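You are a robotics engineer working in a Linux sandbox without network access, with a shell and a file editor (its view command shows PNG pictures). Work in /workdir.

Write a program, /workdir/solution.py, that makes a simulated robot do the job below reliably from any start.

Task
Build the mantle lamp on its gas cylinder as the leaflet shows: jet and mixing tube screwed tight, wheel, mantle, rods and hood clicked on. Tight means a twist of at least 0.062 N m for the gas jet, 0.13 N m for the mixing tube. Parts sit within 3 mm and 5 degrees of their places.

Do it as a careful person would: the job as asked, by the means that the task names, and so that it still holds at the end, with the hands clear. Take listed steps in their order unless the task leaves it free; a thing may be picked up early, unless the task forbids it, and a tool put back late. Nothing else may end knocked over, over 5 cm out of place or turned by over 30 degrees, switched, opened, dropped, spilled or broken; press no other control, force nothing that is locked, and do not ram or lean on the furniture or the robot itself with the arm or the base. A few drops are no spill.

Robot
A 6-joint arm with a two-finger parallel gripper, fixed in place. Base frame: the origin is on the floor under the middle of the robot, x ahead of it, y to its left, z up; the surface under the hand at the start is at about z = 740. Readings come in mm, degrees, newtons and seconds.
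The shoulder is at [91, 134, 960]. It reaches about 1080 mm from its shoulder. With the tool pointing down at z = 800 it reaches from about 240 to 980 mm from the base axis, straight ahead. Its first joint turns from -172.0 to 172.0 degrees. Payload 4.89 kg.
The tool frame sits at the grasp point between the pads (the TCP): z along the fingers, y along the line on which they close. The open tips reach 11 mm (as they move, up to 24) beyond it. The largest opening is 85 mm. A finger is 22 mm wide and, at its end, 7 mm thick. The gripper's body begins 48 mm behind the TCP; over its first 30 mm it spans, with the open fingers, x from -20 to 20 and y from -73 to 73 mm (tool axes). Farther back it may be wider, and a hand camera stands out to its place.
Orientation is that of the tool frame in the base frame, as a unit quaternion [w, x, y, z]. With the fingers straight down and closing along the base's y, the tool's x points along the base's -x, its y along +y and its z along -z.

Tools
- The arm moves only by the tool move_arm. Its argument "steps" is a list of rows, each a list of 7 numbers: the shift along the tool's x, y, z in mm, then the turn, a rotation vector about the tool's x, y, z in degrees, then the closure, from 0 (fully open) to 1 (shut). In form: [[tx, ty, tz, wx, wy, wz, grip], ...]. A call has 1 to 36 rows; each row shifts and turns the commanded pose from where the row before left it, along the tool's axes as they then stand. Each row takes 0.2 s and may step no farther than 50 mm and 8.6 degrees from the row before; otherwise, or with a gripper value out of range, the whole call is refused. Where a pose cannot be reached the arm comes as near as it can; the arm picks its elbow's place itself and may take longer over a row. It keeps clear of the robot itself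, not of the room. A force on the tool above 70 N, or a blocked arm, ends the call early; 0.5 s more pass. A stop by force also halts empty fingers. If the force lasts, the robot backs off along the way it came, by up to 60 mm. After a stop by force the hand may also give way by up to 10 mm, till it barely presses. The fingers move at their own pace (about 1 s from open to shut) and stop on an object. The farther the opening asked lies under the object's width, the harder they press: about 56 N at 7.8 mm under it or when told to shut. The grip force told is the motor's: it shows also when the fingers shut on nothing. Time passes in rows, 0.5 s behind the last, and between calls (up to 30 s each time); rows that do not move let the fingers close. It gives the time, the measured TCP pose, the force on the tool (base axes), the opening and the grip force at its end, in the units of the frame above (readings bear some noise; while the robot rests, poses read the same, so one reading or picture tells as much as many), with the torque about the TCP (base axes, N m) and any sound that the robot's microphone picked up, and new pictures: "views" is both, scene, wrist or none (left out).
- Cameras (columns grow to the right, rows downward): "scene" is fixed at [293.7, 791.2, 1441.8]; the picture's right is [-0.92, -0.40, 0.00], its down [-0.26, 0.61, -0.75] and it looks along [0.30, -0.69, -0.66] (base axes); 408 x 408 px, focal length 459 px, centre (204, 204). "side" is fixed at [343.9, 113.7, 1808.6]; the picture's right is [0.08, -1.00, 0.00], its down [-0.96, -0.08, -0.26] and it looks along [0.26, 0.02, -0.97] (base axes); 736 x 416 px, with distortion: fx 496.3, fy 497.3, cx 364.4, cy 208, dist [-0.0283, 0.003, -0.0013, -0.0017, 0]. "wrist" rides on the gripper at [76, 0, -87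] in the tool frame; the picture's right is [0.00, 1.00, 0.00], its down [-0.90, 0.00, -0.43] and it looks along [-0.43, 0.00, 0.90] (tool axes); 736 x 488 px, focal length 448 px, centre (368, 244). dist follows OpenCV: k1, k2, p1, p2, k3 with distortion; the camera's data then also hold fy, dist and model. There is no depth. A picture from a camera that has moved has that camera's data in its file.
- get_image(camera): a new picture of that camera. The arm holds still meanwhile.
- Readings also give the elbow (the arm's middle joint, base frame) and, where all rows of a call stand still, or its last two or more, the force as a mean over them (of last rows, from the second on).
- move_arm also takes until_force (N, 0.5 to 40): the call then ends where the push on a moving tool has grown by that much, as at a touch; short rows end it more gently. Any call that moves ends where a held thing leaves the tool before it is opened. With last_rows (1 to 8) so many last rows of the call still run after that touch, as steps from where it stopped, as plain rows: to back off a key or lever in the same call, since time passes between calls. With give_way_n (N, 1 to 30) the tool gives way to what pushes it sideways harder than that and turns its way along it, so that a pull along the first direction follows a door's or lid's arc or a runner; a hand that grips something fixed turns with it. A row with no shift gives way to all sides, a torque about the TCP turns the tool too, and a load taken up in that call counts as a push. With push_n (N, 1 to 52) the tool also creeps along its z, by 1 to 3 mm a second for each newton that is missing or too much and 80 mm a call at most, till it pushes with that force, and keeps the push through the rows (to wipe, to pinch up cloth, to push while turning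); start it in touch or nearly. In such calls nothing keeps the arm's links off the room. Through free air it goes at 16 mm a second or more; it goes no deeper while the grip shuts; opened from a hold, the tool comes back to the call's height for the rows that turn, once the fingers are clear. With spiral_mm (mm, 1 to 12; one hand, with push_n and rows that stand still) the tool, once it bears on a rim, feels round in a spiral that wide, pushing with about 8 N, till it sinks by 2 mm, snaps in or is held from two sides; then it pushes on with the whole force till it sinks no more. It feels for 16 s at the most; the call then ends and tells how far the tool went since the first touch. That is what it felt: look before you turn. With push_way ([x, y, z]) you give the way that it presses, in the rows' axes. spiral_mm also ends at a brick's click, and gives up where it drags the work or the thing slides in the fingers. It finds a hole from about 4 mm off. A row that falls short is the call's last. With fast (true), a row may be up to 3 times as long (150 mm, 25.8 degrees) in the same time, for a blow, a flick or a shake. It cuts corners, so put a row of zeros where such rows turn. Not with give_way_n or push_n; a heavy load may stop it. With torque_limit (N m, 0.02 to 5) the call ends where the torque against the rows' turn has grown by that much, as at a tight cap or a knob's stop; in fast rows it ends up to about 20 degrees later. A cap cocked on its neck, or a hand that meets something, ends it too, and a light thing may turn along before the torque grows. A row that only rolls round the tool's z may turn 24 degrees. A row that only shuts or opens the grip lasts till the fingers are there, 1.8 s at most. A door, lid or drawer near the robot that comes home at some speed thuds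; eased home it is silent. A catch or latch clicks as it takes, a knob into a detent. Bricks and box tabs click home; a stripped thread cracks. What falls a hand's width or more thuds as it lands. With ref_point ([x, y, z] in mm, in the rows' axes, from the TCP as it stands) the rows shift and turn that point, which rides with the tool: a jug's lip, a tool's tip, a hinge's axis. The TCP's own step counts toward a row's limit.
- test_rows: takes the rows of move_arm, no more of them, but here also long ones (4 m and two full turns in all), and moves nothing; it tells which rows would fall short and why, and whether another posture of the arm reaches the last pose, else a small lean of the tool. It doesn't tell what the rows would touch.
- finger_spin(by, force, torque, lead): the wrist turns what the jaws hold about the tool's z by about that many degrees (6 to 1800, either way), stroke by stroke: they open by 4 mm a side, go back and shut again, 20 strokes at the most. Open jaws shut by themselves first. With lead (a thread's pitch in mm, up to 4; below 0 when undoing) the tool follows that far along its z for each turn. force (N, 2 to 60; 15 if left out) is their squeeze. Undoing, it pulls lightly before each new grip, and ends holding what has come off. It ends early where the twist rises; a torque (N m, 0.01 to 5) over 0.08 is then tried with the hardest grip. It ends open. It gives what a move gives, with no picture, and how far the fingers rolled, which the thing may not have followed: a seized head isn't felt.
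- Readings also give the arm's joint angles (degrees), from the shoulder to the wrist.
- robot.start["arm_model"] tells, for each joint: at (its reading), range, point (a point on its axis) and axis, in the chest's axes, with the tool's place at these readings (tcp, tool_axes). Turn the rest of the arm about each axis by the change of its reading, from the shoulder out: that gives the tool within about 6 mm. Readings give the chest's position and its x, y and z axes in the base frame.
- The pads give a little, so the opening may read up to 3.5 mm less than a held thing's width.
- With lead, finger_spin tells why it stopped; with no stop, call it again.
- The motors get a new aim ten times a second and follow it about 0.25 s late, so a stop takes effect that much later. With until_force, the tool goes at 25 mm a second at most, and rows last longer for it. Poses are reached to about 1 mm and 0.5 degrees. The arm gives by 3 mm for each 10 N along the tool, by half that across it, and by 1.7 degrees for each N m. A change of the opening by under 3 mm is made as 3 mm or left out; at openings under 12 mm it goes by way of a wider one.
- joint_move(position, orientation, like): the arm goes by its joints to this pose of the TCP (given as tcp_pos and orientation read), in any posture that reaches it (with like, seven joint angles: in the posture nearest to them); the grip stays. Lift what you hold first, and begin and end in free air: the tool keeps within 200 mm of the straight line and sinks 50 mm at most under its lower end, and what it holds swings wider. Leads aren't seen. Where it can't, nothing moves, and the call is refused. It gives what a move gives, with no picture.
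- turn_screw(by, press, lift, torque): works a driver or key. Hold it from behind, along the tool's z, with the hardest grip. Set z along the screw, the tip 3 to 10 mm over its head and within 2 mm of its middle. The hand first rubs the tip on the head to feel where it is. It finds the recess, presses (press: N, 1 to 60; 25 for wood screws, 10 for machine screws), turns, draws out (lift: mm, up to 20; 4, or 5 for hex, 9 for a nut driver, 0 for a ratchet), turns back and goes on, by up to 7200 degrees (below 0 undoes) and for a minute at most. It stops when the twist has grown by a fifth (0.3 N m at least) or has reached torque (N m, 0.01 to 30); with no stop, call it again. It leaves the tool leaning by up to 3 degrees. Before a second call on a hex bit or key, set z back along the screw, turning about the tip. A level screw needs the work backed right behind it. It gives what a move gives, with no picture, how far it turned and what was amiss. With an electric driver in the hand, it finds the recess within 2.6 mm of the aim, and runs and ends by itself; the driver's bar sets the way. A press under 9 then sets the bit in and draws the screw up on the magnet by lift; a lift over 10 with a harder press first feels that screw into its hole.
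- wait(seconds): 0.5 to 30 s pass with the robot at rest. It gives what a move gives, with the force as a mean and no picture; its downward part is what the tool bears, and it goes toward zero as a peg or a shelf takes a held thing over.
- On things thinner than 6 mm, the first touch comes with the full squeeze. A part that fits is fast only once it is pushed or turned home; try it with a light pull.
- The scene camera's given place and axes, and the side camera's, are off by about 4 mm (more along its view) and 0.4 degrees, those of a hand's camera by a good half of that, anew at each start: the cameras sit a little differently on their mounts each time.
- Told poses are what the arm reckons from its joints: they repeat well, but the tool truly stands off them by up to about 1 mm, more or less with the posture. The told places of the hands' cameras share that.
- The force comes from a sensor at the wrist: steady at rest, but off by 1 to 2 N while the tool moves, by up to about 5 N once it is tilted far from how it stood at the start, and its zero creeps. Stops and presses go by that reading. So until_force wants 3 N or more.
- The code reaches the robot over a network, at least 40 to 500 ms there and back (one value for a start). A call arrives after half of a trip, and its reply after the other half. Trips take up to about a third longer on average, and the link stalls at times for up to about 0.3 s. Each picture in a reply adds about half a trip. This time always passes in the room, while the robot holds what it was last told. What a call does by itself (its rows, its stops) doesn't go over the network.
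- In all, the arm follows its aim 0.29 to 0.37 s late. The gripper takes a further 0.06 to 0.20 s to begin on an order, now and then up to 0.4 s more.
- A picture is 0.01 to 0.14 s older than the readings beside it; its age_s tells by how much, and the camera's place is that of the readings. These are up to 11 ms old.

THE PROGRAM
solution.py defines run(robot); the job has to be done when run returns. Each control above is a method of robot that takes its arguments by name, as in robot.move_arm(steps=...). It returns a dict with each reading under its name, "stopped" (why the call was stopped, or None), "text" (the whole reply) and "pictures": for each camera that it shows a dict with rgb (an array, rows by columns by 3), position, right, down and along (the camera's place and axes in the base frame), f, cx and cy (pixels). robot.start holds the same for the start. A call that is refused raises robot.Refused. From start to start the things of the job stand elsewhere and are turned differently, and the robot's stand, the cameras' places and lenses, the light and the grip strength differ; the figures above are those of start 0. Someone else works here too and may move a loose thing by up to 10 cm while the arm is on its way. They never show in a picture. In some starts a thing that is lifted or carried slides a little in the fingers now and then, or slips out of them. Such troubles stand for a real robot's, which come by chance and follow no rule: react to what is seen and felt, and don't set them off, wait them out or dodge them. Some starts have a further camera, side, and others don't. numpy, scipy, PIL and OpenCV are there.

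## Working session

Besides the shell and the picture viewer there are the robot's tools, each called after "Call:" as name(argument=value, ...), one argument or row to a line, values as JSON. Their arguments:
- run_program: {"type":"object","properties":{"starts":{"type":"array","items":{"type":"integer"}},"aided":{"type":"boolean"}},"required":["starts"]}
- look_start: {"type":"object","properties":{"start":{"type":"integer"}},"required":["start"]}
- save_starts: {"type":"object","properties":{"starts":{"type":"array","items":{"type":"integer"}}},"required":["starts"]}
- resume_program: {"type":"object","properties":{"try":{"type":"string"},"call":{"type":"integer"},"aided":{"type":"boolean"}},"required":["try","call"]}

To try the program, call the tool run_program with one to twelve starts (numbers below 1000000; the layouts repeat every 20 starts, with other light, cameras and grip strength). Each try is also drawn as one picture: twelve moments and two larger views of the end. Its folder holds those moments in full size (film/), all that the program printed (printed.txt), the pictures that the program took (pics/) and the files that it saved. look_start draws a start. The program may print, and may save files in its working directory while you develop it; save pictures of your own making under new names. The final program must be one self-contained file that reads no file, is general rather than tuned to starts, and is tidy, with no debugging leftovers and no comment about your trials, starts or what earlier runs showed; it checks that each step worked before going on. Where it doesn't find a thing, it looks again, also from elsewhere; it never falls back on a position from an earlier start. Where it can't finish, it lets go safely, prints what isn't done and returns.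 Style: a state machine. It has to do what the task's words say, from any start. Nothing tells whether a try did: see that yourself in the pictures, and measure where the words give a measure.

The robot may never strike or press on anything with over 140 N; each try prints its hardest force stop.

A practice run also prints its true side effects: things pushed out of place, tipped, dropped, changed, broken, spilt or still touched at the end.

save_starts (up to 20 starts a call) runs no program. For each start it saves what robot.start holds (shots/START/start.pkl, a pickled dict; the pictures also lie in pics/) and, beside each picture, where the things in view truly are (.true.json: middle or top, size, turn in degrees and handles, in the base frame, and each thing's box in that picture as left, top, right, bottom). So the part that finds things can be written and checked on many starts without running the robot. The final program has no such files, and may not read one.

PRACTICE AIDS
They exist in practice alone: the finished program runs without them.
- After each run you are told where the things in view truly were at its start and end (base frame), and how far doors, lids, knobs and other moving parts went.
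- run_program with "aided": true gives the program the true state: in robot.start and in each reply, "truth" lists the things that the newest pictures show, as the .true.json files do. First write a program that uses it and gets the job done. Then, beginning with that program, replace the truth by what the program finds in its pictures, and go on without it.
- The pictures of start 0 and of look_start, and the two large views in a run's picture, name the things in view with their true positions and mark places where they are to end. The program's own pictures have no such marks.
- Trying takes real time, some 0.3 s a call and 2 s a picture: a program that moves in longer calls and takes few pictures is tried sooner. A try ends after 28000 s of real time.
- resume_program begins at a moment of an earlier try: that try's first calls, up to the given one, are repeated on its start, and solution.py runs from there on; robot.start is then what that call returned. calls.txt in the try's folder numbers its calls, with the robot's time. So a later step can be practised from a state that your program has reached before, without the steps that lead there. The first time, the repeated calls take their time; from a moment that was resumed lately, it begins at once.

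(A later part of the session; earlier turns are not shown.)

View /workdir/view/a.png

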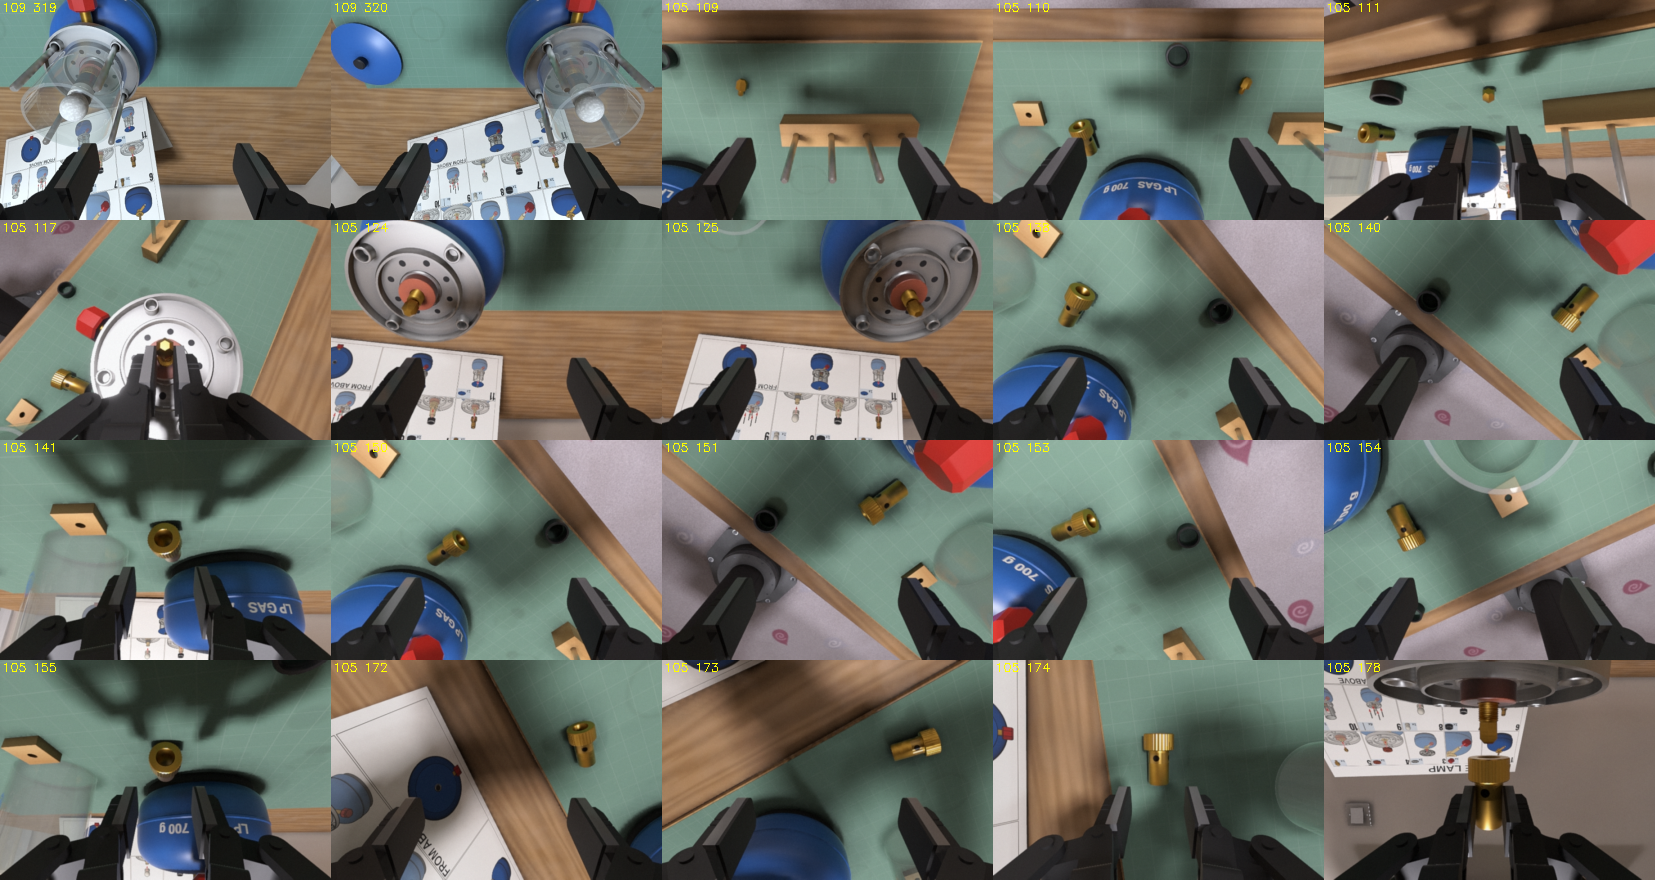

